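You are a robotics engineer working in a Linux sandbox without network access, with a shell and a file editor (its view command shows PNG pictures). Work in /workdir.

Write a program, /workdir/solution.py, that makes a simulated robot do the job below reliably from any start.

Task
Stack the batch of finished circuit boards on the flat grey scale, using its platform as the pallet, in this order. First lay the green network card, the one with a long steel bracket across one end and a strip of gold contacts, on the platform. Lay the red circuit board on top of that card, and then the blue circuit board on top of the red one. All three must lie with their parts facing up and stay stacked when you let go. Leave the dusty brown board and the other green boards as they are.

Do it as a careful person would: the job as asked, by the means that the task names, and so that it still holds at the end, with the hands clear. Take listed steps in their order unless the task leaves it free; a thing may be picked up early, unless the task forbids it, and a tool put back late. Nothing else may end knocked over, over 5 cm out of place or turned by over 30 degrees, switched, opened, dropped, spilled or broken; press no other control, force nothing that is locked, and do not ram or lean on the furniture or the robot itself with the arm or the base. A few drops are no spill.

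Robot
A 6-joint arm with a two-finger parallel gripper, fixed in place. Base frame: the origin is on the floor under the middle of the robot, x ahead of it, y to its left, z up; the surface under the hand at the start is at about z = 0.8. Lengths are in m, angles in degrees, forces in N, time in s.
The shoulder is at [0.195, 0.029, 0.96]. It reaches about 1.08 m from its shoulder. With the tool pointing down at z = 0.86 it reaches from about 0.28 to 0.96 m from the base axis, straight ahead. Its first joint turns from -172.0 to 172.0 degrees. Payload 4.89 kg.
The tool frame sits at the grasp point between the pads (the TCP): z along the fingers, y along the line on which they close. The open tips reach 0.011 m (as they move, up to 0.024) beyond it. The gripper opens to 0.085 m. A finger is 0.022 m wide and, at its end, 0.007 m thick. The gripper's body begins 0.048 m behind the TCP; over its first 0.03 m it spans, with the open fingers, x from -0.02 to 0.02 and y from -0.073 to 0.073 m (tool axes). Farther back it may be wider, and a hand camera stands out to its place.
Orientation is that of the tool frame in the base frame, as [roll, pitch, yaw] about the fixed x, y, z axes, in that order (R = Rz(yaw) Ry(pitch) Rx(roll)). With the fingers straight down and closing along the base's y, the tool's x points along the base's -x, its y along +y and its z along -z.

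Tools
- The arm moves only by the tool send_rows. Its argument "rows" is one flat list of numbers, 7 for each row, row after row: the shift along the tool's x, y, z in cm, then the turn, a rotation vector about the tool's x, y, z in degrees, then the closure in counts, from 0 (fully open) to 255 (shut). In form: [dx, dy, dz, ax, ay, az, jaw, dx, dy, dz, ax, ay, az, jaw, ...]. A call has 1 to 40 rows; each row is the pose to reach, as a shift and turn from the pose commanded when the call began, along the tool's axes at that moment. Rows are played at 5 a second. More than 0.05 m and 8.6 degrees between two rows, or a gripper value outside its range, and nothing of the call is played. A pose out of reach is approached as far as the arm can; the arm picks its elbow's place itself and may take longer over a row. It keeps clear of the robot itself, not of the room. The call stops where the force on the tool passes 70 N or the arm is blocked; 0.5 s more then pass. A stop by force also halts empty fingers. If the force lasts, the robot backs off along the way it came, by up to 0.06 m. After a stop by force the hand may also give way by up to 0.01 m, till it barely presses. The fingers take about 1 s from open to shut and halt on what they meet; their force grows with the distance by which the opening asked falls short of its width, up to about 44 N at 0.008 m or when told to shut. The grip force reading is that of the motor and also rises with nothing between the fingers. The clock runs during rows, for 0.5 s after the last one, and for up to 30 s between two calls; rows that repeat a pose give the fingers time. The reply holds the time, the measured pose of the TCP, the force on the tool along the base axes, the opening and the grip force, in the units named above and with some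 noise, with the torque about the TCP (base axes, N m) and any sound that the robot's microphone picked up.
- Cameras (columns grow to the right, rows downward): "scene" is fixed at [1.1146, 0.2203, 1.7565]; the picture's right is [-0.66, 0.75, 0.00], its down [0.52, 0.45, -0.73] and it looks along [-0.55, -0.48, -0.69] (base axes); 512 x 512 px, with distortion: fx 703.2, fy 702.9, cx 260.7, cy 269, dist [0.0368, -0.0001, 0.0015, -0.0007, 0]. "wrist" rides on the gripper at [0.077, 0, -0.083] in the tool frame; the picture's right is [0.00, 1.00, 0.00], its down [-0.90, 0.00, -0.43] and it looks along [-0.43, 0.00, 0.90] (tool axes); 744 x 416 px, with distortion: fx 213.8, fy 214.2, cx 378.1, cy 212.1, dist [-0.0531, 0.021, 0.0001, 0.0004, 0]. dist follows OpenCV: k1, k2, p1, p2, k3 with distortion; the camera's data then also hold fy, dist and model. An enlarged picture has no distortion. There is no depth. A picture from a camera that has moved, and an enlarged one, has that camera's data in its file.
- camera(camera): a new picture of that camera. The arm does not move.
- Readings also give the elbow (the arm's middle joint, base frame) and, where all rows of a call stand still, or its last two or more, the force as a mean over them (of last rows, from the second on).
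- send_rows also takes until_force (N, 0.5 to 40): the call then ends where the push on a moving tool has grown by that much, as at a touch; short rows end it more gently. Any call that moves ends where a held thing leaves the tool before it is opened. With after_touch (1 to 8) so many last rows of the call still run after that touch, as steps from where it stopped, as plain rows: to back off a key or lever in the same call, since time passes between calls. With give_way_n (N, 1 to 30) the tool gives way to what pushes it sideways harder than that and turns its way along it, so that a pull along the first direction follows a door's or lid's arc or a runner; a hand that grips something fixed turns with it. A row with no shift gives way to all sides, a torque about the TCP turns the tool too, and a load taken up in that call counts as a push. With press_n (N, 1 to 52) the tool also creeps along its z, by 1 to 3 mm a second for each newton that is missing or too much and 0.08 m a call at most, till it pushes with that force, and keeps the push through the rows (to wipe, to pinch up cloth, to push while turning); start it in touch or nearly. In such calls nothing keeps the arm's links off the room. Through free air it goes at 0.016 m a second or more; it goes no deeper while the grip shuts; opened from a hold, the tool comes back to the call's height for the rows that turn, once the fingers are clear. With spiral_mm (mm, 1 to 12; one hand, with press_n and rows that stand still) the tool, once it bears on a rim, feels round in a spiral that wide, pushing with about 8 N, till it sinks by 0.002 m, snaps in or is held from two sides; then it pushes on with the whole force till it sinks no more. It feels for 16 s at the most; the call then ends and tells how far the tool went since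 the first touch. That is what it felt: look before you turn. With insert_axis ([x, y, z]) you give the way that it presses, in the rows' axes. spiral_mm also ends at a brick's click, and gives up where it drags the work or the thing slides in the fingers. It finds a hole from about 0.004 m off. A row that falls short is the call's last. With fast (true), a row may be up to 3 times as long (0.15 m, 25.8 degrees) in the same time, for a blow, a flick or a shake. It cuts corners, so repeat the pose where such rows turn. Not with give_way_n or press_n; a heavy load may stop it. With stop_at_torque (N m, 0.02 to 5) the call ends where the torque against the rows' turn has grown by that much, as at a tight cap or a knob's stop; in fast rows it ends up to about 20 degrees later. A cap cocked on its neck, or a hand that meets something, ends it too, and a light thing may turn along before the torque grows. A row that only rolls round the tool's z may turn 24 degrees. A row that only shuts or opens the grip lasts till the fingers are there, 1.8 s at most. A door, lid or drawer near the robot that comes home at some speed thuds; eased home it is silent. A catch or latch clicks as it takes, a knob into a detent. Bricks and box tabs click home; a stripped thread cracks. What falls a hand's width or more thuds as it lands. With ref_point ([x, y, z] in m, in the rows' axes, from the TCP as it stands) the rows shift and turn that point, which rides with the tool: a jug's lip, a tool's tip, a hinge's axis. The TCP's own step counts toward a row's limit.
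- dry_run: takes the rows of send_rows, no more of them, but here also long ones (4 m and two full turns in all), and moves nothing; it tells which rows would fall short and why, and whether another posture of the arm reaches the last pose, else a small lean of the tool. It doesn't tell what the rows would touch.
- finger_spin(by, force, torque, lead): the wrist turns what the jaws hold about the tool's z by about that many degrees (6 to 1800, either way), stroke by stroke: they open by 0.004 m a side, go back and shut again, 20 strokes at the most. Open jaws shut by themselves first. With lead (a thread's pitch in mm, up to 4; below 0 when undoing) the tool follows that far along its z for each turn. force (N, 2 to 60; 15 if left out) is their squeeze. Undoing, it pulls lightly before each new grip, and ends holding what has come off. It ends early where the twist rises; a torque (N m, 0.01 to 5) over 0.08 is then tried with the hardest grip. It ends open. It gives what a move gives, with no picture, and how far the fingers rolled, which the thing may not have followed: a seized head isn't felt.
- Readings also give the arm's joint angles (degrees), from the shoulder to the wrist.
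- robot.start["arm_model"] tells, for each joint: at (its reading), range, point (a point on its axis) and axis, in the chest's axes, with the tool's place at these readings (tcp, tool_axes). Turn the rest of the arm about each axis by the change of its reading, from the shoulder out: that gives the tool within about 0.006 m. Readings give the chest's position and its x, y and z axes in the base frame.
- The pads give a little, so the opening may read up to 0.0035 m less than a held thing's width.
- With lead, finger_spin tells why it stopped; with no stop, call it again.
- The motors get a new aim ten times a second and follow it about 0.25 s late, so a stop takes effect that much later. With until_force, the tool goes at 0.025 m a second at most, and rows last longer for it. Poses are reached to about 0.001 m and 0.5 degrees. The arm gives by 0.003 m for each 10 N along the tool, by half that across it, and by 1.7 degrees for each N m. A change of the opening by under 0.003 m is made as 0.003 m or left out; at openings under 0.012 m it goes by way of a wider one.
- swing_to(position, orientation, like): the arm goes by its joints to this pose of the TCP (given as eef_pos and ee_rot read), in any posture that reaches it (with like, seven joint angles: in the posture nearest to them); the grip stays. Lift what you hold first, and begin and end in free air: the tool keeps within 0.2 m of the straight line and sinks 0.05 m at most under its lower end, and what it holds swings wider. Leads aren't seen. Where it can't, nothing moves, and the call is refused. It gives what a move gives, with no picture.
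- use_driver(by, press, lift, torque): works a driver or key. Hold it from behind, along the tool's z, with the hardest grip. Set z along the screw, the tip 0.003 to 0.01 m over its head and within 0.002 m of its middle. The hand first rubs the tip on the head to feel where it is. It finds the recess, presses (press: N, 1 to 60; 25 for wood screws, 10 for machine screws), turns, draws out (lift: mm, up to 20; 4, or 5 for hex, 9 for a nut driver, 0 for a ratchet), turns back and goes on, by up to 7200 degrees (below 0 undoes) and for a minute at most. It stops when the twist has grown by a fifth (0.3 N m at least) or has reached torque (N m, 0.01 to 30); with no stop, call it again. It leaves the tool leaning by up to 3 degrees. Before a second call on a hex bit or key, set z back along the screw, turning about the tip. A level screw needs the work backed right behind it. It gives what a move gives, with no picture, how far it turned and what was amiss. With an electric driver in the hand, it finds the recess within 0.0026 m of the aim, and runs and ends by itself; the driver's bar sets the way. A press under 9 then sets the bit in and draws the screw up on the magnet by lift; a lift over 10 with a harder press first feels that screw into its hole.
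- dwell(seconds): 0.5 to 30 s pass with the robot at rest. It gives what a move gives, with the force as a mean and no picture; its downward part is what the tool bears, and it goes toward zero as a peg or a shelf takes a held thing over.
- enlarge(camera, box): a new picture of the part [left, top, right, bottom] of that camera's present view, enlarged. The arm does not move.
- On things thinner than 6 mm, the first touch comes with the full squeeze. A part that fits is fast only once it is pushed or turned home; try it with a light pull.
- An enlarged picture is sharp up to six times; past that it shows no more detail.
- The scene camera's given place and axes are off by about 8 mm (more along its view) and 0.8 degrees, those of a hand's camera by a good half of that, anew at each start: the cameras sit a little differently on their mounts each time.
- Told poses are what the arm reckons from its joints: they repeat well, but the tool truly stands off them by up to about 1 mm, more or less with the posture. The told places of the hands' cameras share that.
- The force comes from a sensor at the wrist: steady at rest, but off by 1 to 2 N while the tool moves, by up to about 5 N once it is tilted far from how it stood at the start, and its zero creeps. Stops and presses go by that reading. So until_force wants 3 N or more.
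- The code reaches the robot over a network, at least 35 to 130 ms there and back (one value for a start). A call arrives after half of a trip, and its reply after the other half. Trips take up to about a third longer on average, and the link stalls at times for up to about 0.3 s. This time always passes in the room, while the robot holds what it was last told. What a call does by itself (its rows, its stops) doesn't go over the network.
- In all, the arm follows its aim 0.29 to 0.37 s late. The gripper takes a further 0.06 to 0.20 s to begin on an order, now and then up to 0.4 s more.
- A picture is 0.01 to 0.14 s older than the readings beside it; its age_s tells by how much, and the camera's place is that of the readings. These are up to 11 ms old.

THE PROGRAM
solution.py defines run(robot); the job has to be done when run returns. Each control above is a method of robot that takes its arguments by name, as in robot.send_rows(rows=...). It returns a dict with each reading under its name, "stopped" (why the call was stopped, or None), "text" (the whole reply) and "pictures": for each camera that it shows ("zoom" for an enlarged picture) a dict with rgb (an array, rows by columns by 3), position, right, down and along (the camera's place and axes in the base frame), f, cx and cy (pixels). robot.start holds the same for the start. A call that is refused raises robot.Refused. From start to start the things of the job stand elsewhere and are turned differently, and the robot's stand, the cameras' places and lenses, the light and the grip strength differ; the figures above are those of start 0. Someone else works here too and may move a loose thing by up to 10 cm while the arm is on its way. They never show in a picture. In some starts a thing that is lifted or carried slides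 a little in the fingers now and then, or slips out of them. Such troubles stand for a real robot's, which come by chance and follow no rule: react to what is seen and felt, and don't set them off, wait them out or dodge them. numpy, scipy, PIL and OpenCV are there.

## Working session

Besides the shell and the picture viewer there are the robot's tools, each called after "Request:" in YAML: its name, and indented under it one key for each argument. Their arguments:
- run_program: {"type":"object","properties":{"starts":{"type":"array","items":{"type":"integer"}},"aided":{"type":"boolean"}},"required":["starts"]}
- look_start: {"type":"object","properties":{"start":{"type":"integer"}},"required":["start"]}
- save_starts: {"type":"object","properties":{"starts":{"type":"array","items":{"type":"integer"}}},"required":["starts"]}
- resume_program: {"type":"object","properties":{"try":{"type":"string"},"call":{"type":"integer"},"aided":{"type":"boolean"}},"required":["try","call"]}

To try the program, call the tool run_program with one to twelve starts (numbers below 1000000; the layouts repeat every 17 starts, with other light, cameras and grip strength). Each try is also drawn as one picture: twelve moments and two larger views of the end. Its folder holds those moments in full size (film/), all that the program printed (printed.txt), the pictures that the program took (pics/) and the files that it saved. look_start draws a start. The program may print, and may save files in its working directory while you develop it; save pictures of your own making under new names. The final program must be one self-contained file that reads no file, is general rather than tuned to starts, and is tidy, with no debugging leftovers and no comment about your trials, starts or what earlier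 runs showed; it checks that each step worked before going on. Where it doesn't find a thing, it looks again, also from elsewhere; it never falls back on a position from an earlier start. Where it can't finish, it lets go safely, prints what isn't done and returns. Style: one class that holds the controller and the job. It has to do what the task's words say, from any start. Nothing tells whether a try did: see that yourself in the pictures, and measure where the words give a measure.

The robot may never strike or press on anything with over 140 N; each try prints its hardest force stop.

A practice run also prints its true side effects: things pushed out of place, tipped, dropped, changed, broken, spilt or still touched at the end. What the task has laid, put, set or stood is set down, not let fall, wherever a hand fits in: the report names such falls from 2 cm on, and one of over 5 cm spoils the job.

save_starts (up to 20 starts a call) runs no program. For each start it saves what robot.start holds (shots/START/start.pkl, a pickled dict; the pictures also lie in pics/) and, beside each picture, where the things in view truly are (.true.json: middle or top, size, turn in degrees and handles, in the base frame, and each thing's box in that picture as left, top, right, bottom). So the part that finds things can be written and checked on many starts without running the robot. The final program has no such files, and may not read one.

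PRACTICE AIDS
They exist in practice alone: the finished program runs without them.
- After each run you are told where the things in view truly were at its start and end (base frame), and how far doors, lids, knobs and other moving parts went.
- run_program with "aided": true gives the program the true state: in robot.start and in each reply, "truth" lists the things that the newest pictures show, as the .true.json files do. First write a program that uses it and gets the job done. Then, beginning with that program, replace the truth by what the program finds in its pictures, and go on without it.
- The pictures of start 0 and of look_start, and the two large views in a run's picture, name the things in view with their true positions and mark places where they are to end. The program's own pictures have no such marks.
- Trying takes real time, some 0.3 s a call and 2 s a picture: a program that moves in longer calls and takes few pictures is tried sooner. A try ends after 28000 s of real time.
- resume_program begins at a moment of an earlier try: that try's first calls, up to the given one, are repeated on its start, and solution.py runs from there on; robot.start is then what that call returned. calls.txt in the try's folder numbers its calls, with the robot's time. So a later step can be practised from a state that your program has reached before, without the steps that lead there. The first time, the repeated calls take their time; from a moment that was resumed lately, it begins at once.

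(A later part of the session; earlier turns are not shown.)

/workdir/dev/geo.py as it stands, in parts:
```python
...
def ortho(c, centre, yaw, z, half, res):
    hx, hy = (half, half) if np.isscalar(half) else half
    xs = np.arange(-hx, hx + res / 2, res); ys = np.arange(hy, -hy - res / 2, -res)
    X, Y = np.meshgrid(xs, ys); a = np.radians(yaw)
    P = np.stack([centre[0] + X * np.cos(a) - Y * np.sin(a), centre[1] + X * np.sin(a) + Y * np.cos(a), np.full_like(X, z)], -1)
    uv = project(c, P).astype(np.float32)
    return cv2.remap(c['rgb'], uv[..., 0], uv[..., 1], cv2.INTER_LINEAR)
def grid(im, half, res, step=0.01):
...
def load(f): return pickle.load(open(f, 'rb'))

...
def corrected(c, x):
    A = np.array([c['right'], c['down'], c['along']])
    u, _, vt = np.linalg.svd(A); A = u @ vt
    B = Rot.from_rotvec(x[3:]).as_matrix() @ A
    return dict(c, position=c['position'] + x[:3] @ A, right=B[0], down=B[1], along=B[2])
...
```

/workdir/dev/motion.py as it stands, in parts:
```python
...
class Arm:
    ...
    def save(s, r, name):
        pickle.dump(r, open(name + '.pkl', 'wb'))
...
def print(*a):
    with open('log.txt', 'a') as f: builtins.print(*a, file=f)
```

Request:
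run_program:
  starts: [1]
  aided: true

```text
start 1: the program ran to its end; ended at 191 s after 186 calls; force stops 0; side effects: none; picture: runs/010_start1/film.png
truly, at the start (base frame, m): network card middle [0.785, -0.42, 0.811], turned -137.0 degrees; parts scale pan top [0.458, -0.274, 0.818], turned -135.0 degrees; donor board middle [0.173, -0.436, 0.805], turned 49.0 degrees; blue circuit board middle [0.407, -0.75, 0.805], turned 141.0 degrees; parts scale middle [0.446, -0.262, 0.809], turned -135.0 degrees; edge connector adapter middle [0.708, -0.281, 0.804], turned -140.0 degrees; 20-pin memory chip marked 006 middle [0.675, -0.32, 0.805], turned -147.0 degrees; jumper board middle [0.767, -0.248, 0.811], turned -118.0 degrees; 20-pin memory chip marked 005 middle [0.682, -0.329, 0.805], turned -157.0 degrees; 16-pin memory chip middle [0.689, -0.341, 0.805], turned -143.0 degrees; clear relay middle [0.735, -0.322, 0.812], turned -128.0 degrees; parts scale tare button middle [0.346, -0.24, 0.819], slid to -0.0 (shut 0.0, open 0.002); tin signal modulator middle [0.626, -0.403, 0.813], turned -143.0 degrees; slot cover middle [0.685, -0.371, 0.805], turned -104.0 degrees; nylon plug middle [0.716, -0.369, 0.808], turned -111.0 degrees; printer port bracket middle [0.817, -0.282, 0.813], turned -127.0 degrees
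truly, at the end (base frame, m): network card middle [0.785, -0.42, 0.811], turned -137.0 degrees; parts scale pan top [0.458, -0.274, 0.818], turned -135.0 degrees; donor board middle [0.173, -0.436, 0.805], turned 49.0 degrees; blue circuit board middle [0.395, -0.794, 0.805], turned 140.0 degrees; used cell box middle [0.508, -0.689, 0.821], turned -135.0 degrees; brown circuit board middle [0.318, -0.863, 0.805], turned -135.0 degrees; aa battery middle [0.322, -0.682, 0.807], turned -45.0 degrees; aa battery middle [0.342, -0.662, 0.807], turned -45.0 degrees; aa battery middle [0.303, -0.702, 0.807], turned -45.0 degrees; board preheater power switch middle [0.579, -0.759, 0.851], slid to 0.0 (shut 0.0, open 0.012); board preheater middle [0.58, -0.834, 0.828], turned -135.0 degrees; cell tester load key middle [0.395, -0.62, 0.828], slid to -0.0 (shut 0.0, open 0.002); cell tester middle [0.421, -0.612, 0.821], turned -135.0 degrees; board with two cracked joints middle [0.244, -0.788, 0.805], turned -131.0 degrees; fume fan middle [0.435, -0.993, 0.884], turned -135.0 degrees; solder reel middle [0.149, -0.834, 0.812], turned -127.0 degrees
truly, parts that move: parts scale tare button slides from 0 (shut) to 2 (open) mm: -0 at the start, -0 to -0 on the way, -0 at the end; cell contact slider slides from 0 (shut) to 7 (open) mm: 0 at the start, 0 to 0 on the way, 0 at the end; cell tester load key slides from 0 (shut) to 2 (open) mm: -0 at the start, -0 to -0 on the way, -0 at the end; board preheater power switch slides from 0 (shut) to 12 (open) mm: 0 at the start, 0 to 0 on the way, 0 at the end; sprung cell contact slides from 0 (shut) to 4 (open) mm: -0 at the start, -0 to -0 on the way, -0 at the end; fan rotor turns from 0 (shut) to 360 (open) degrees: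 -0 at the start, -0 to -0 on the way, -0 at the end
```

```bash
cd /workdir; cat runs/010_start1/log.txt | tr '\n' ';'
```

```text
netw sheet 25.2 -0.04;netw cap1 38.9 0.23;netw cap2 38.8 0.14;netw cap3 38.7 0.32;netw rj45 41.7 0.74;netw trafo 35.4 0.15;netw chip 32.4 0.36;netw white 34.3 0.07;netw xtal 34.5 0.16;netw rom 33.7 -0.22;netw gold 29.6 0.45;netw bracket 43.6 0.2;netw led 29.4 0.27;dono table 23.7 0.45;dono pcb 25.3 0.44;dono A 33.5 0.37;dono B 31.5 0.33;dono C 33.2 0.18;dono D 33.2 0.37;dono hdr 33.3 0.34;dono chip 29.0 0.34;dono res 27.5 0.44;blue pcb 25.4 0.3;blue E 31.7 0.17;blue F 31.9 0.22;blue G 33.8 0.39;blue hdr 33.2 0.17;blue chip 29.2 0.19;blue smd 27.3 0.65;
```

```bash
cd /workdir; python3 -c "
import sys; sys.path.insert(0,'dev')
from geo import *
from PIL import Image
x=np.load('runs/007_start0/x.npy')
ims=[]
for n,z in [('45_0',0.8058),('225_0',0.8058)]:
    c=corrected(load(f'runs/003_start0/card_{n}.pkl')['pictures']['zoom'],x)
    ims.append(grid(ortho(c,[0.82,-0.385],-47,z,(0.075,0.065),0.0002),(0.075,0.065),0.0002))
top=np.hstack(ims)
c=corrected(load('runs/002_start0/parts_scale_w.pkl')['pictures']['wrist'],x)
a=grid(ortho(c,[0.481,-0.226],-45,0.818,(0.15,0.1),0.0004),(0.15,0.1),0.0004,0.02)
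c=corrected(load('runs/003_start0/card_135_-20.pkl')['pictures']['zoom'],x)
b=grid(ortho(c,[0.82,-0.385],-47,0.8058,(0.075,0.05),0.0002),(0.075,0.05),0.0002)
Image.fromarray(np.vstack([top,np.hstack([a,b])])).save('pics/a.png')
"
```

```text
(no output)
```

View /workdir/pics/a.png

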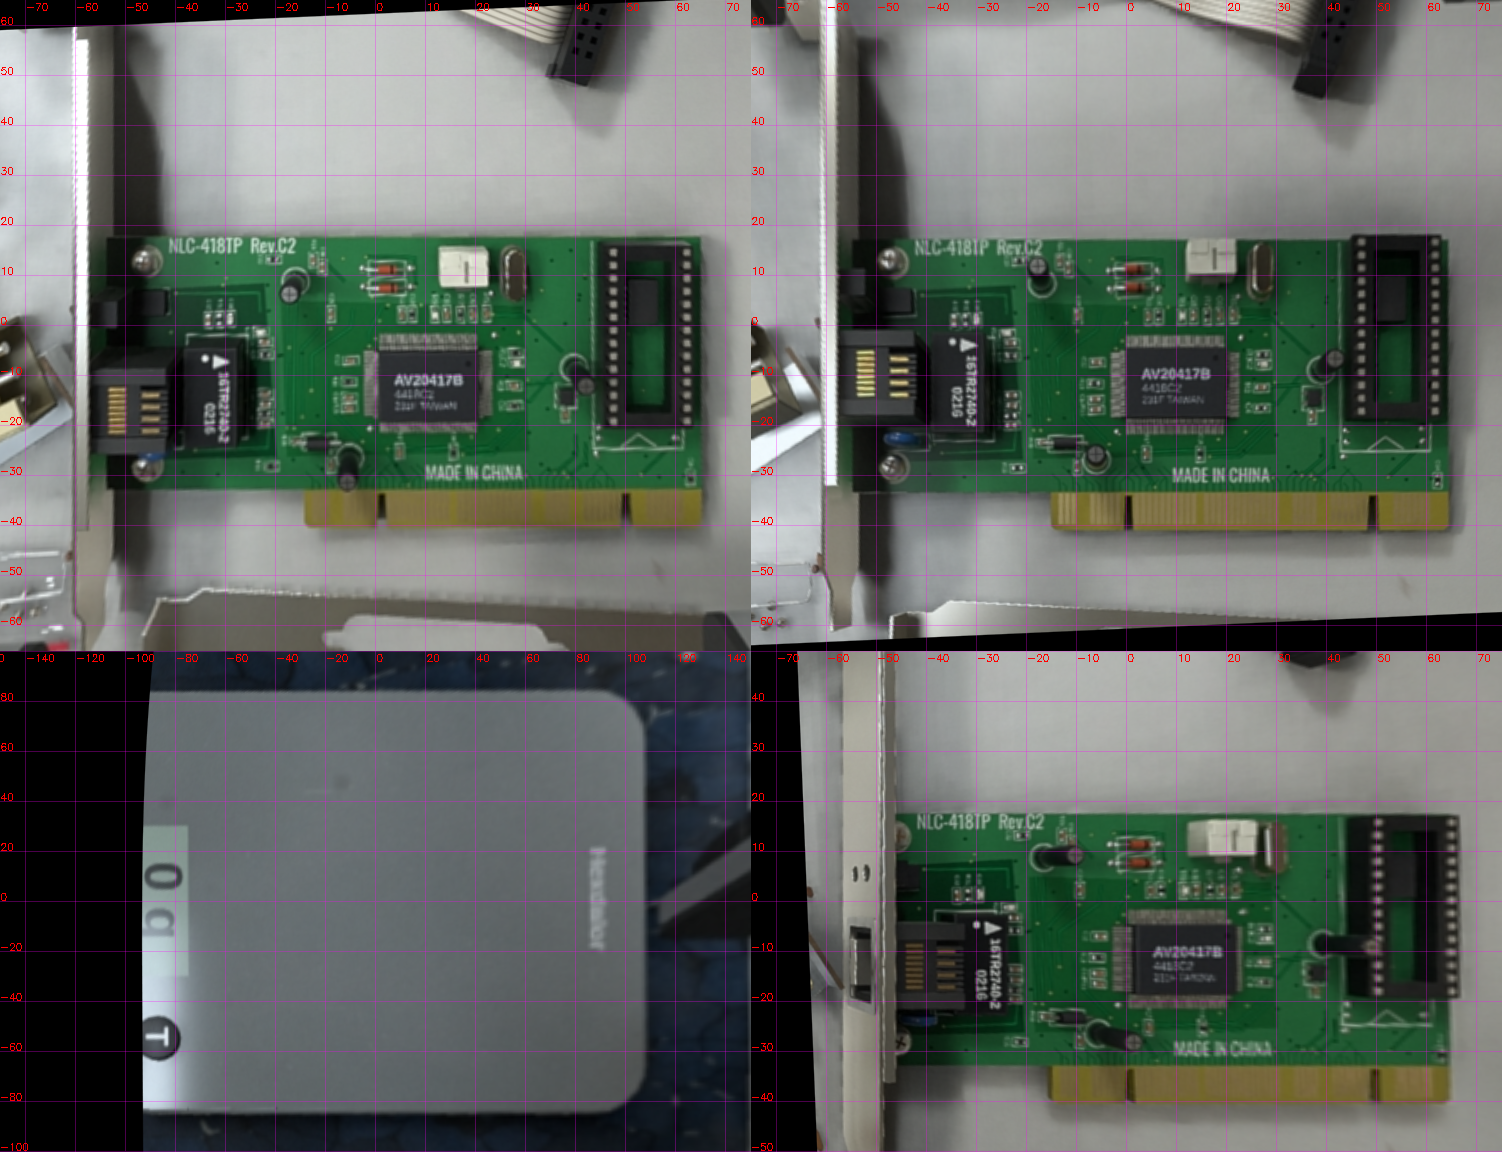

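```bash
cd /workdir; ls; ls dev runs; cat dev/motion.py; cat dev/geo.py
```

```text
dev
pics
runs
shots
solution.py
start0
dev:
geo.py
motion.py

runs:
002_start0
003_start0
004_start0
005_start0
006_start0
007_start0
007_start3
008_start0
009_start1
009_start2
009_start4
009_start5
009_start6
009_start7
010_start1
import pickle
import numpy as np
from scipy.spatial.transform import Rotation as Rot

def down(yaw):
    return Rot.from_euler('xyz', [180, 0, yaw], degrees=True)

class Arm:
    def __init__(s, robot):
        s.robot = robot; s.take(robot.start)
        s.jaw = 0; s.n = 0
    def take(s, r):
        s.last = r
        s.p = np.array(r['eef_pos'], float)
        s.R = Rot.from_euler('xyz', r['ee_rot'], degrees=True)
    def move(s, p=None, R=None, jaw=None, step=0.045, turn=8.0, hold=0, d=None, **kw):
        if d is not None: p = s.p + np.array(d)
        p = s.p if p is None else np.array(p, float); R = s.R if R is None else R
        jaw = s.jaw if jaw is None else jaw
        d = s.R.inv().apply(p - s.p); rv = (s.R.inv() * R).as_rotvec(degrees=True)
        n = int(max(1, np.ceil(np.linalg.norm(d) / step), np.ceil(np.linalg.norm(rv) / turn)))
        rows = []
        for i in list(range(1, n + 1)) + [n] * hold:
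            rows += [*(d * 100 * i / n), *(rv * i / n), jaw]
        r = s.robot.send_rows(rows=[float(v) for v in rows], **kw)
        s.take(r); s.jaw = jaw
        if s.verbose: s.show('move')
        return r
    verbose = True
    def show(s, tag):
        r = s.last
        print(tag, s.jaw, r['time_s'], r['eef_pos'], r['ee_rot'], 'F', r.get('mean force', r['wrist_force']), 'M', r['moment'], 'gap', r['finger_gap'], r['gripper_force'], (r['stopped'] or '')[:48], 'REACH' if 'out of reach' in r['text'] else '')
    def save(s, r, name):
        pickle.dump(r, open(name + '.pkl', 'wb'))
    def zoom(s, point, half, cam='wrist', name=None):
        if cam == 'wrist':
            pos = s.p + s.R.apply([0.077, 0, -0.083])
            ax = s.R.apply([[0, 1, 0], [-0.903, 0, -0.43], [-0.43, 0, 0.903]])
        else:
            c = s.robot.start['pictures']['scene'] if not hasattr(s, 'scene') else s.scene
            pos = c['position']; ax = np.array([c['right'], c['down'], c['along']])
        f, cx, cy = (213.8, 378, 212) if cam == 'wrist' else (c['f'], c['cx'], c['cy'])
        q = ax @ (np.array(point) - pos)
        u, v, h = cx + f * q[0] / q[2], cy + f * q[1] / q[2], f * half / q[2]
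        k = 417 / 744 if cam == 'wrist' else 1
        W, H = (744, 416) if cam == 'wrist' else (512, 512)
        box = [int(max(0, u - h)), int(max(0, v - h * k)), int(min(W, u + h)), int(min(H, v + h * k))]
        r = s.robot.enlarge(camera=cam, box=box)
        if name: s.save(r, name)
        return r

GAP = [0.0352, 0.0452, 0.0504, 0.0552, 0.0604, 0.0652, 0.0704, 0.0752, 0.0804, 0.0853]
TIP = [0.0233, 0.0218, 0.0210, 0.0202, 0.0191, 0.0177, 0.0164, 0.0148, 0.0129, 0.0110]
def tip(g): return float(np.interp(g, GAP, TIP))
def counts(g): return int(round(np.clip((0.0853 - g) / 0.000334, 0, 255)))
def rot(yaw, v):
    a = np.radians(yaw); return np.array([v[0] * np.cos(a) - v[1] * np.sin(a), v[0] * np.sin(a) + v[1] * np.cos(a)])
def near(yaw, ref): return ref + (yaw - ref + 90) % 180 - 90
def truth(a, names=('network card', 'donor board', 'blue circuit board'), cam='scene'):
    r = a.robot.camera(camera=cam)
    T = {t['name']: t for t in r['truth']}
    for n in names:
        if n in T: print('   T', n, T[n]['centre'], T[n]['yaw'], T[n]['tilt'], T[n]['foot_top_z'])
    return T
import builtins
def print(*a):
    with open('log.txt', 'a') as f: builtins.print(*a, file=f)
import numpy as np, cv2, pickle
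def project(c, P):
    q = (np.asarray(P) - c['position']) @ np.array([c['right'], c['down'], c['along']]).T
    x, y = q[..., 0] / q[..., 2], q[..., 1] / q[..., 2]
    if 'dist' in c:
        k1, k2, p1, p2, k3 = c['dist']; r2 = x * x + y * y
        k = 1 + r2 * (k1 + r2 * (k2 + r2 * k3))
        x, y = x * k + 2 * p1 * x * y + p2 * (r2 + 2 * x * x), y * k + p1 * (r2 + 2 * y * y) + 2 * p2 * x * y
    return np.stack([c['cx'] + c['f'] * x, c['cy'] + c.get('fy', c['f']) * y], -1)
def ortho(c, centre, yaw, z, half, res):
    hx, hy = (half, half) if np.isscalar(half) else half
    xs = np.arange(-hx, hx + res / 2, res); ys = np.arange(hy, -hy - res / 2, -res)
    X, Y = np.meshgrid(xs, ys); a = np.radians(yaw)
    P = np.stack([centre[0] + X * np.cos(a) - Y * np.sin(a), centre[1] + X * np.sin(a) + Y * np.cos(a), np.full_like(X, z)], -1)
    uv = project(c, P).astype(np.float32)
    return cv2.remap(c['rgb'], uv[..., 0], uv[..., 1], cv2.INTER_LINEAR)
def grid(im, half, res, step=0.01):
    hx, hy = (half, half) if np.isscalar(half) else half
    im = im.copy()
    for k in range(-20, 21):
        x = int(round((k * step + hx) / res)); y = int(round((hy - k * step) / res))
        o = im.copy(); cv2.line(o, (x, 0), (x, im.shape[0]), (255, 0, 255), 1); cv2.line(o, (0, y), (im.shape[1], y), (255, 0, 255), 1)
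        im = cv2.addWeighted(im, 0.7, o, 0.3, 0)
        cv2.putText(im, str(int(round(k * step * 1000))), (x + 1, 10), 0, 0.33, (255, 0, 0)); cv2.putText(im, str(int(round(k * step * 1000))), (0, y - 1), 0, 0.33, (255, 0, 0))
    return im
def load(f): return pickle.load(open(f, 'rb'))

from scipy.spatial.transform import Rotation as Rot
from scipy.optimize import least_squares
def corrected(c, x):
    A = np.array([c['right'], c['down'], c['along']])
    u, _, vt = np.linalg.svd(A); A = u @ vt
    B = Rot.from_rotvec(x[3:]).as_matrix() @ A
    return dict(c, position=c['position'] + x[:3] @ A, right=B[0], down=B[1], along=B[2])
def calibrate(cams, centre, verbose=True):
    res, half = 0.0007, 0.17
    sift = cv2.SIFT_create(2500, contrastThreshold=0.02); feats = []
    for c in cams:
        g = cv2.cvtColor(ortho(c, centre, 0, 0.8, half, res), cv2.COLOR_RGB2GRAY).astype(np.float32)
        m = np.zeros(c['rgb'].shape[:2], np.uint8); m[4:235, 4:-4] = 255
        m = ortho(dict(c, rgb=m), centre, 0, 0.8, half, res)
        d = g - cv2.GaussianBlur(g, (0, 0), 10); d /= np.sqrt(cv2.GaussianBlur(d * d, (0, 0), 20)) + 2
        k, des = sift.detectAndCompute(np.clip(128 + 40 * d, 0, 255).astype(np.uint8), cv2.erode(m, np.ones((9, 9), np.uint8)))
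        p = np.array([q.pt for q in k]) - 0.25
        feats.append((np.c_[centre[0] - half + p[:, 0] * res, centre[1] + half - p[:, 1] * res, np.full(len(p), 0.8)], des))
    pairs = []
    for i in range(len(cams)):
        for j in range(i):
            near = (np.linalg.norm(feats[i][0][:, None] - feats[j][0][None], axis=2) < 0.03).astype(np.uint8)
            ms = [m[0] for m in cv2.BFMatcher().knnMatch(feats[i][1], feats[j][1], 2, mask=near) if len(m) == 2 and m[0].distance < 0.7 * m[1].distance]
            pairs.append((i, j, feats[i][0][[m.queryIdx for m in ms]], feats[j][0][[m.trainIdx for m in ms]]))
    def hit(c, P, x):
        d = corrected(c, x); A = np.array([c['right'], c['down'], c['along']])
        r = ((P - c['position']) @ A.T) @ np.array([d['right'], d['down'], d['along']])
        return (d['position'] + r * ((0.8 - d['position'][2]) / r[:, 2:]))[:, :2]
    def f(x): return np.concatenate([(hit(cams[i], P, x) - hit(cams[j], Q, x)).ravel() for i, j, P, Q in pairs]) * 1000
    x = np.zeros(6)
    for s in (3, 1, 0.3):
        x = least_squares(f, x, loss='cauchy', f_scale=s, x_scale=0.005).x
    e = np.linalg.norm(f(x).reshape(-1, 2), axis=1)
    if verbose: print([len(p[2]) for p in pairs], np.round(x[:3] * 1000, 2), np.round(np.degrees(x[3:]), 2), 'med', np.median(e).round(2), (e < 1).mean().round(2))
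    return x
```

```bash
cd /workdir; cat solution.py | tail -n +95 | head -150; ls shots/0 shots/0/pics; cat shots/0/pics/*scene*.true.json | head -c 5000
```

```text
shots/0:
pics
start.pkl

shots/0/pics:
000_scene.json
000_scene.png
000_scene.true.json
000_wrist.json
000_wrist.png
000_wrist.true.json
{"time_s": 0.0, "things": [{"name": "network card", "centre": [0.82, -0.385, 0.811], "size": [0.121, 0.131, 0.018], "yaw": -137.0, "tilt": 0, "foot_top_z": [0.802, 0.82], "box": [47, 402, 132, 474]}, {"name": "parts scale pan", "top": [0.494, -0.239, 0.818], "size": [0.146, 0.14], "yaw": -135.0}, {"name": "donor board", "centre": [0.177, -0.592, 0.805], "size": [0.112, 0.07, 0.01], "yaw": 74.0, "tilt": 0, "foot_top_z": [0.8, 0.81], "box": [240, 179, 294, 216]}, {"name": "blue circuit board", "centre": [0.447, -0.721, 0.805], "size": [0.096, 0.068, 0.01], "yaw": 131.0, "tilt": 0, "foot_top_z": [0.8, 0.81], "box": [108, 218, 159, 242]}, {"name": "parts scale tare button", "centre": [0.381, -0.204, 0.819], "handles": [[0.381, -0.204, 0.821]], "moves": "slides", "axis": [0.0, 0.0, -1.0], "now": -0.0, "shut_open": [0.0, 0.002], "box": [351, 327, 361, 336]}, {"name": "cell contact slider", "centre": [0.453, -0.537, 0.839], "handles": [[0.453, -0.537, 0.848]], "moves": "slides", "axis": [0.71, -0.71, 0.0], "now": 0.0, "shut_open": [0.0, 0.007], "box": [190, 251, 196, 265]}, {"name": "cell tester load key", "centre": [0.431, -0.585, 0.828], "handles": [[0.431, -0.585, 0.829]], "moves": "slides", "axis": [0.0, 0.0, -1.0], "now": -0.0, "shut_open": [0.0, 0.002], "box": [180, 243, 188, 250]}, {"name": "parts scale", "centre": [0.481, -0.226, 0.809], "size": [0.17, 0.22, 0.018], "yaw": -135.0, "tilt": 0, "foot_top_z": [0.8, 0.818], "box": [244, 320, 382, 404]}, {"name": "cell tester",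 "centre": [0.456, -0.576, 0.821], "size": [0.096, 0.11, 0.042], "yaw": -135.0, "tilt": 0, "foot_top_z": [0.8, 0.842], "box": [148, 239, 207, 281]}, {"name": "aa battery", "centre": [0.377, -0.627, 0.807], "size": [0.05, 0.014, 0.015], "yaw": -45.0, "tilt": 13, "foot_top_z": [0.798, 0.816], "box": [176, 228, 202, 235]}, {"name": "aa battery", "centre": [0.358, -0.647, 0.807], "size": [0.05, 0.014, 0.015], "yaw": -45.0, "tilt": 13, "foot_top_z": [0.798, 0.816], "box": [177, 219, 202, 227]}, {"name": "aa battery", "centre": [0.338, -0.667, 0.807], "size": [0.05, 0.014, 0.015], "yaw": -45.0, "tilt": 13, "foot_top_z": [0.798, 0.816], "box": [177, 211, 202, 218]}, {"name": "blue wire", "centre": [0.643, -0.404, 0.804], "corners": [[0.691, -0.391, 0.803], [0.648, -0.354, 0.809], [0.602, -0.404, 0.807], [0.622, -0.452, 0.803]], "top_z": 0.809, "box": [148, 341, 192, 390]}, {"name": "red wire", "centre": [0.646, -0.388, 0.803], "corners": [[0.689, -0.402, 0.805], [0.647, -0.352, 0.802], [0.622, -0.373, 0.802], [0.638, -0.43, 0.802]], "top_z": 0.806, "box": [146, 355, 194, 384]}, {"name": "black wire", "centre": [0.65, -0.414, 0.808], "corners": [[0.701, -0.431, 0.814], [0.69, -0.353, 0.804], [0.606, -0.394, 0.805], [0.607, -0.456, 0.805]], "top_z": 0.816, "box": [131, 336, 190, 398]}, {"name": "orange wire", "centre": [0.652, -0.392, 0.805], "corners": [[0.686, -0.424, 0.806], [0.686, -0.378, 0.807], [0.618, -0.366, 0.803], [0.602, -0.403, 0.803]], "top_z": 0.807, "box": [140, 351, 197, 387]}]}
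```

```bash
cd /workdir; mkdir -p /tmp/v; python -c "
import sys; sys.path.insert(0,'dev')
from geo import *
import json
ims=[]
for s in range(0,12):
    c=load(f'shots/{s}/start.pkl')['pictures']['scene']
    ims.append(c['rgb'])
im=np.vstack([np.hstack(ims[i*4:i*4+4]) for i in range(3)])
cv2.imwrite('/tmp/v/a.png',im[...,::-1])
for s in range(17):
    T=json.load(open(f'shots/{s}/pics/000_scene.true.json'))['things']
    T={t['name']:t for t in T}
    st=load(f'shots/{s}/start.pkl')
    print(s,[ (T[n]['centre'][:2],T[n]['yaw']) if n in T else None for n in ('network card','donor board','blue circuit board','parts scale')], st['eef_pos'], np.round(st['pictures']['scene']['position'],2), round(st['pictures']['scene']['f']))
"
```

```text
0 [([0.82, -0.385], -137.0), ([0.177, -0.592], 74.0), ([0.447, -0.721], 131.0), ([0.481, -0.226], -135.0)] [0.2764, -0.3726, 1.0263] [1.11 0.22 1.76] 703
1 [([0.785, -0.42], -137.0), ([0.173, -0.436], 49.0), ([0.407, -0.75], 141.0), ([0.446, -0.262], -135.0)] [0.5832, -0.1524, 1.0952] [ 0.2  -1.01  1.57] 418
2 [([0.82, -0.385], -137.0), ([0.126, -0.508], 63.0), ([0.428, -0.745], 158.0), None] [0.0878, -0.6192, 1.0105] [ 1.07 -0.11  1.48] 496
3 [([0.82, -0.385], -137.0), ([0.268, -0.373], 137.0), ([0.424, -0.717], 156.0), ([0.481, -0.226], -135.0)] [0.4035, -0.3806, 1.0021] [0.68 0.37 1.43] 425
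4 [([0.749, -0.385], -137.0), ([0.12, -0.514], 77.0), ([0.359, -0.725], -25.0), None] [0.2914, -0.5361, 1.018] [1.13 0.36 1.57] 700
5 [([0.82, -0.385], -137.0), ([0.285, -0.366], -81.0), ([0.435, -0.739], -135.0), None] [0.0642, -0.493, 1.0011] [ 0.97 -0.09  1.6 ] 536
6 [([0.785, -0.42], -137.0), ([0.286, -0.541], -71.0), ([0.39, -0.778], -34.0), ([0.446, -0.262], -135.0)] [0.1403, -0.4976, 1.0287] [0.49 0.18 1.62] 477
7 [([0.82, -0.385], -137.0), ([0.359, -0.431], -32.0), ([0.435, -0.739], -135.0), ([0.481, -0.226], -135.0)] [0.6158, -0.1896, 1.075] [-0.11 -0.79  1.5 ] 511
8 [([0.82, -0.385], -137.0), ([0.252, -0.402], -158.0), ([0.607, -0.569], 146.0), ([0.481, -0.226], -135.0)] [0.2971, -0.3293, 1.0304] [1.33 0.18 1.68] 712
9 [([0.82, -0.314], -137.0), ([0.282, -0.452], 9.0), ([0.435, -0.668], -135.0), ([0.481, -0.155], -135.0)] [0.3611, -0.2424, 1.0047] [0.83 0.36 1.39] 457
10 [([0.855, -0.35], -137.0), ([0.156, -0.431], -89.0), ([0.452, -0.66], 42.0), ([0.516, -0.191], -135.0)] [0.2155, -0.4077, 1.0258] [ 0.08 -0.86  1.63] 405
11 [([0.855, -0.42], -137.0), ([0.192, -0.606], 113.0), ([0.468, -0.731], 137.0), ([0.516, -0.262], -135.0)] [0.3978, -0.3212, 1.0563] [ 0.98 -0.41  1.69] 459
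12 [([0.749, -0.385], -137.0), ([0.262, -0.484], -156.0), ([0.364, -0.739], -135.0), ([0.41, -0.226], -135.0)] [0.2099, -0.4091, 1.0746] [-0.08 -0.94  1.46] 581
13 [([0.785, -0.42], -137.0), ([0.183, -0.493], 113.0), ([0.4, -0.774], -135.0), None] [0.0594, -0.4376, 0.9994] [0.54 0.13 1.67] 412
14 [([0.785, -0.42], -137.0), ([0.326, -0.354], -51.0), ([0.4, -0.774], -135.0), ([0.445, -0.262], -135.0)] [0.2722, -0.4279, 1.0013] [ 1.   -0.22  1.6 ] 553
15 [([0.82, -0.385], -137.0), ([0.166, -0.581], 155.0), ([0.42, -0.723], 59.0), ([0.481, -0.226], -135.0)] [0.207, -0.4398, 1.0708] [ 0.34 -1.    1.62] 392
16 [([0.82, -0.385], -137.0), ([0.384, -0.408], 121.0), ([0.412, -0.726], -36.0), ([0.481, -0.226], -135.0)] [0.5582, -0.0445, 1.075] [-0.05 -0.44  1.67] 477
```

View /tmp/v/a.png

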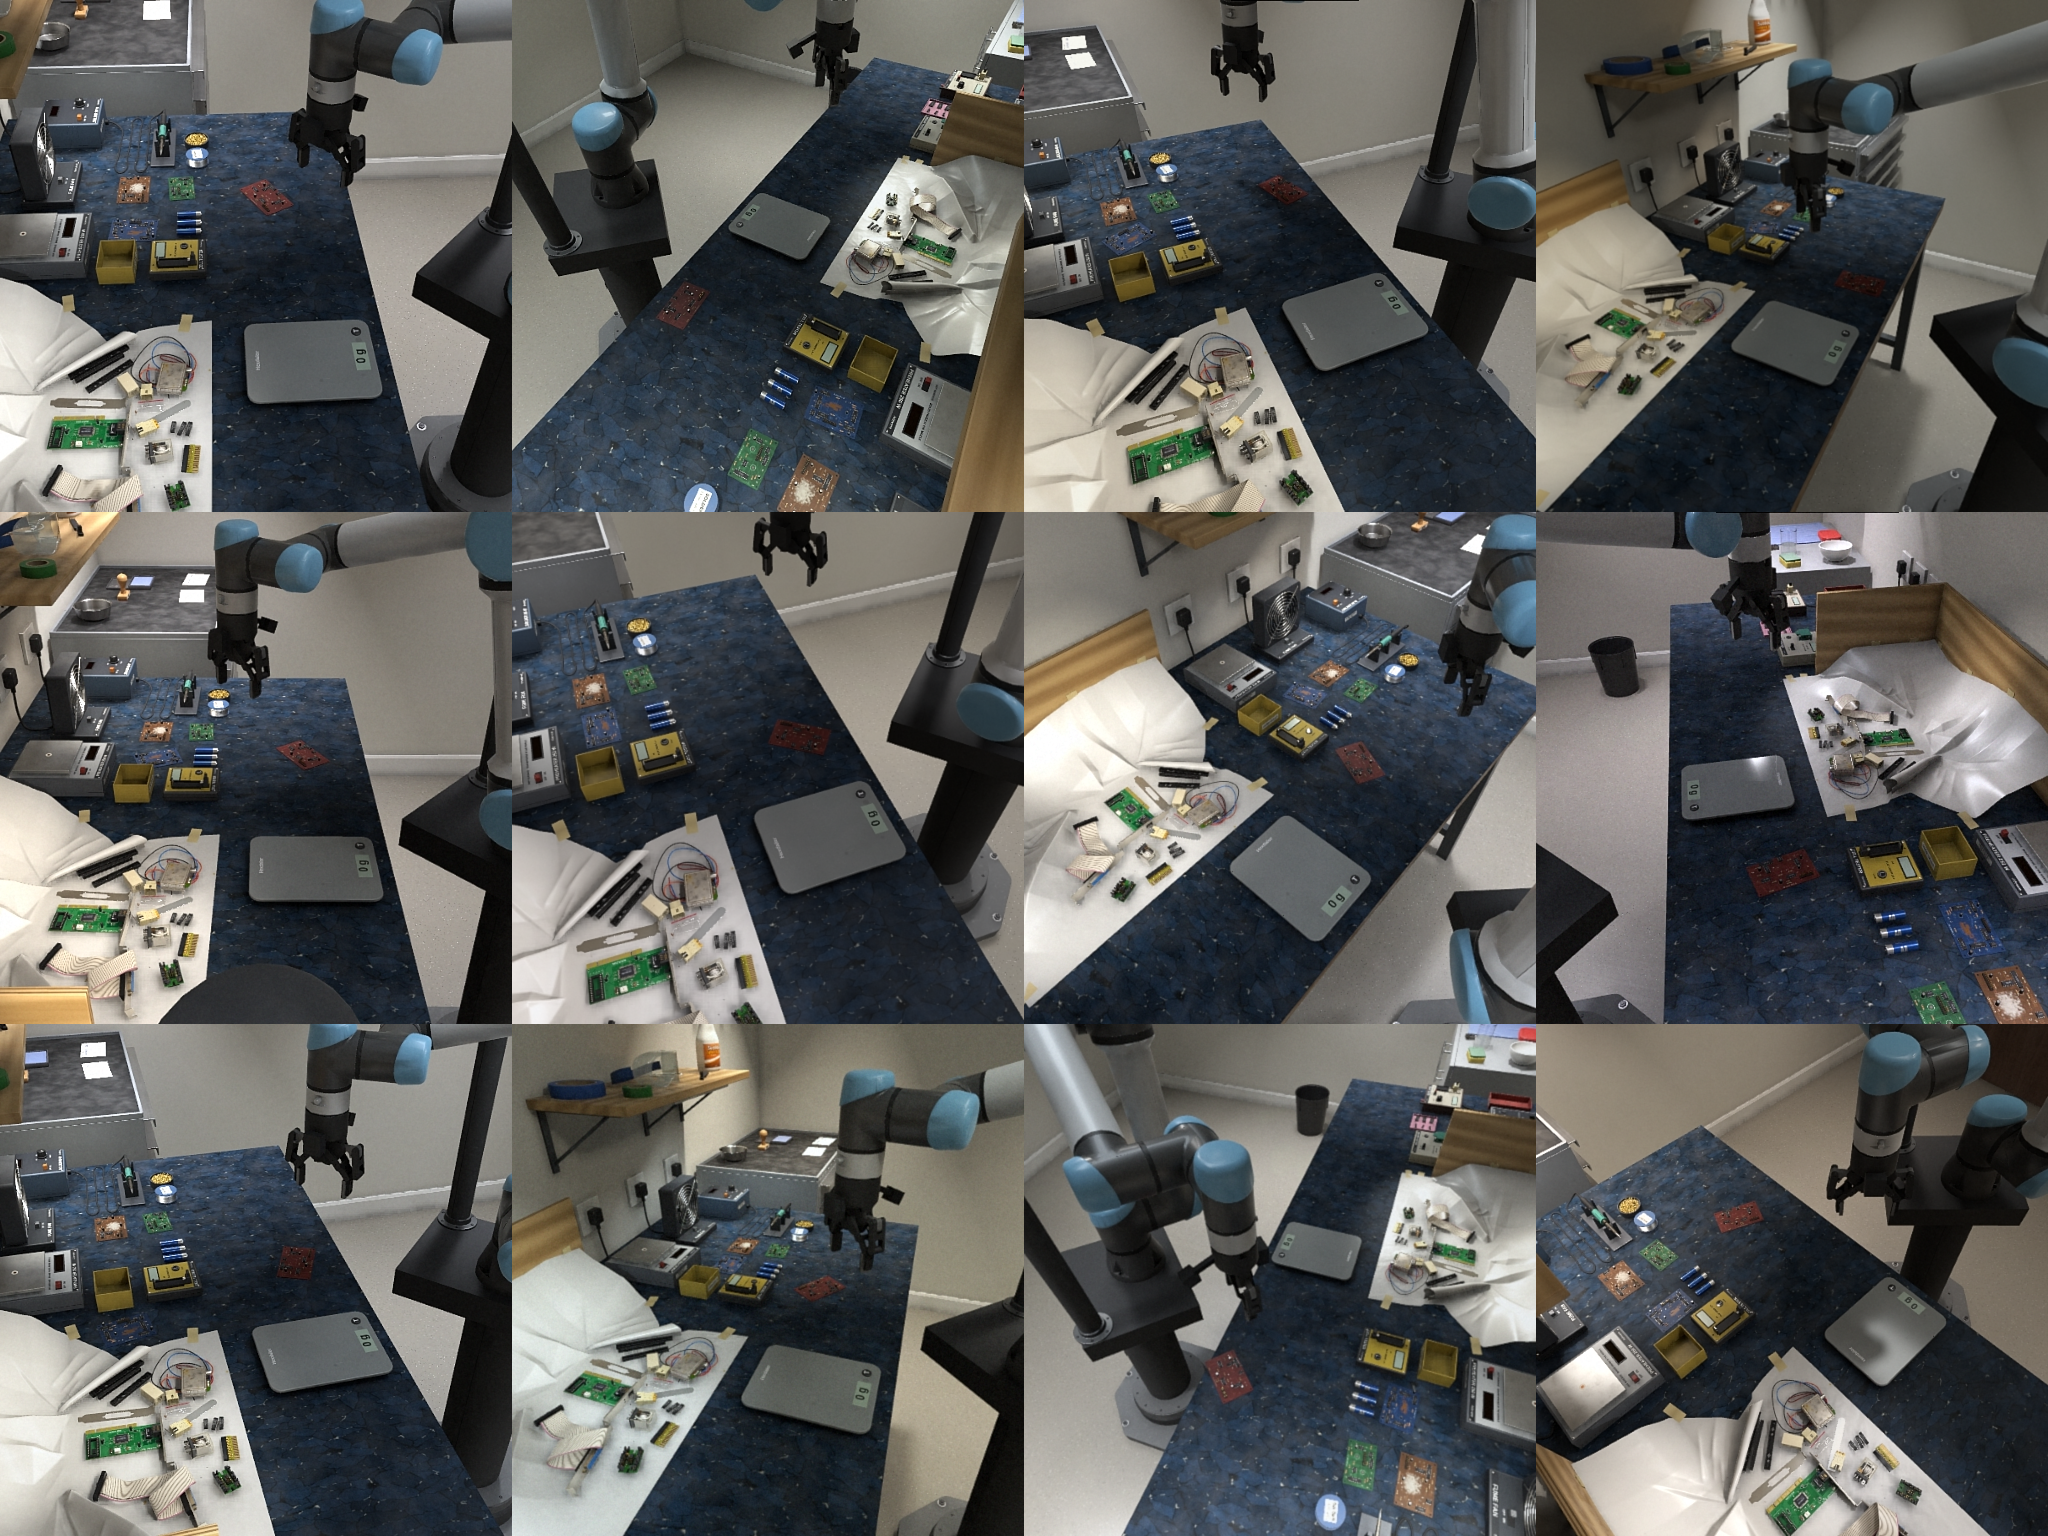

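```bash
cd /workdir; ls runs/009_start4 runs/009_start4/pics | head -60; cat runs/009_start4/pics/*_wrist.json | head -c 900; echo; sed -n 55,140p solution.py; python -c "
import sys; sys.path.insert(0,'dev')
from geo import *
for s in range(17):
    c=load(f'shots/{s}/start.pkl')['pictures']['scene']
    p=c['position']+c['along']*((0.8-c['position'][2])/c['along'][2]); print(np.round(p[:2],2),end=' ')
print(c.keys())
"
```

```text
runs/009_start4:
calls.txt
film
film.png
log.txt
pics
printed.txt
solution.py

runs/009_start4/pics:
000_scene.json
000_scene.png
000_wrist.json
000_wrist.png
001_wrist.json
001_wrist.png
006_wrist.json
006_wrist.png
008_wrist.json
008_wrist.png
012_wrist.json
012_wrist.png
014_wrist.json
014_wrist.png
016_wrist.json
016_wrist.png
017_wrist.json
017_wrist.png
022_wrist.json
022_wrist.png
025_wrist.json
025_wrist.png
028_wrist.json
028_wrist.png
031_wrist.json
031_wrist.png
033_wrist.json
033_wrist.png
035_wrist.json
035_wrist.png
038_wrist.json
038_wrist.png
041_wrist.json
041_wrist.png
042_wrist.json
042_wrist.png
043_wrist.json
043_wrist.png
048_wrist.json
048_wrist.png
051_wrist.json
051_wrist.png
055_wrist.json
055_wrist.png
057_wrist.json
057_wrist.png
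059_wrist.json
059_wrist.png
062_wrist.json
062_wrist.png
{"position": [0.2149, -0.5367, 1.1009], "right": [0.0005, 1.0, -0.0008], "down": [0.9024, -0.0001, 0.431], "along": [0.431, -0.001, -0.9024], "f": 213.8, "cx": 378.1, "cy": 212.1, "fy": 214.2, "dist": [-0.0531, 0.021, 0.0001, 0.0004, 0], "model": "radial", "age_s": 0.04}{"position": [0.2148, -0.5369, 1.1009], "right": [0.0006, 1.0, -0.001], "down": [0.9022, -0.0, 0.4313], "along": [0.4313, -0.0012, -0.9022], "f": 213.8, "cx": 378.1, "cy": 212.1, "fy": 214.2, "dist": [-0.0531, 0.021, 0.0001, 0.0004, 0], "model": "radial", "age_s": 0.051}{"position": [0.6868, -0.3362, 0.933], "right": [0.7332, 0.6799, 0.0029], "down": [0.6124, -0.6622, 0.4318], "along": [0.2955, -0.3149, -0.9019], "f": 213.8, "cx": 378.1, "cy": 212.1, "fy": 214.2, "dist": [-0.0531, 0.021, 0.0001, 0.0004, 0], "model": "radial", "age_s": 0.044}{"position": [0.6871, -0.336, 0.9006], "right": [0.727, 0.6866, -0.0048], "down": 
def counts(g): return int(round(np.clip((0.0853 - g) / 0.000334, 0, 255)))
def rot(yaw, v):
    a = np.radians(yaw); return np.array([v[0] * np.cos(a) - v[1] * np.sin(a), v[0] * np.sin(a) + v[1] * np.cos(a)])
def near(yaw, ref): return ref + (yaw - ref + 90) % 180 - 90
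def truth(a, names=('network card', 'donor board', 'blue circuit board'), cam='scene'):
    r = a.robot.camera(camera=cam)
    T = {t['name']: t for t in r['truth']}
    for n in names:
        if n in T: print('   T', n, T[n]['centre'], T[n]['yaw'], T[n]['tilt'], T[n]['foot_top_z'])
    return T
import builtins
def print(*a):
    with open('log.txt', 'a') as f: builtins.print(*a, file=f)

def probe(a, name, turn, pts, top):
    t = truth(a, [])[name]
    a.move([a.p[0], a.p[1], 0.9]); a.move([*t['centre'][:2], 0.9], down(near(t['yaw'] + turn, 135)), jaw=255)
    a.move([*t['centre'][:2], top + 0.012], hold=3)
    for tag, x, y in pts:
        t = truth(a, [], 'wrist').get(name, t); yaw = near(t['yaw'] + turn, 135)
        xy = np.array(t['centre'][:2]) + rot(t['yaw'] + turn, [x / 1000, y / 1000])
        a.move([*xy, top], down(yaw)); a.move([*xy, top], down(yaw))
        a.move([*xy, 0.81], down(yaw), step=0.003, until_force=3); a.move(hold=2)
        print(name[:4], tag, round((a.p[2] - 0.8) * 1000, 1), a.last['mean force'][2])
        a.move([*xy, top])

def run(robot):
    a = Arm(robot); a.verbose = False
    probe(a, 'network card', 90, [('sheet', 10, 30), ('cap1', -12, 12), ('cap2', -7, -29), ('cap3', 30, -14), ('rj45', -36, -14), ('trafo', -25, -14), ('chip', 10, -13), ('white', 10, 12), ('xtal', 32, 8), ('rom', 58, -2), ('gold', 25, -38), ('bracket', -55, 35), ('led', -38, 8)], 0.852)
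    probe(a, 'donor board', 0, [('table', 0, 50), ('pcb', -48, -22), ('A', -14, -25), ('B', 22, -3), ('C', 48, 18), ('D', -42, 17), ('hdr', 40, -27), ('chip', -38, -8), ('res', -33, -34)], 0.842)
    probe(a, 'blue circuit board', 0, [('pcb', 5, -10), ('E', -18, -6), ('F', -38, 33), ('G', 50, -21), ('hdr', 0, 28), ('chip', 32, 0), ('smd', -18, -28)], 0.842)
[ 0.35 -0.45] [ 0.38 -0.38] [ 0.38 -0.38] [ 0.41 -0.49] [ 0.26 -0.49] [ 0.42 -0.36] [ 0.45 -0.49] [ 0.58 -0.3 ] [ 0.38 -0.4 ] [ 0.4  -0.49] [ 0.39 -0.26] [ 0.42 -0.42] [ 0.4  -0.32] [ 0.4  -0.47] [ 0.43 -0.39] [ 0.4  -0.39] [ 0.68 -0.35] dict_keys(['position', 'right', 'down', 'along', 'f', 'cx', 'cy', 'fy', 'dist', 'model', 'age_s', 'rgb'])
```

```bash
cd /workdir; python -c "
import cv2,numpy as np
ims=[cv2.imread(f'runs/009_start4/pics/{n}_wrist.png') for n in ('008','022','025','028','051','057')]
cv2.imwrite('/tmp/v/a.png',np.vstack([np.hstack(ims[i*2:i*2+2]) for i in range(3)]))
"
```

```text
(no output)
```

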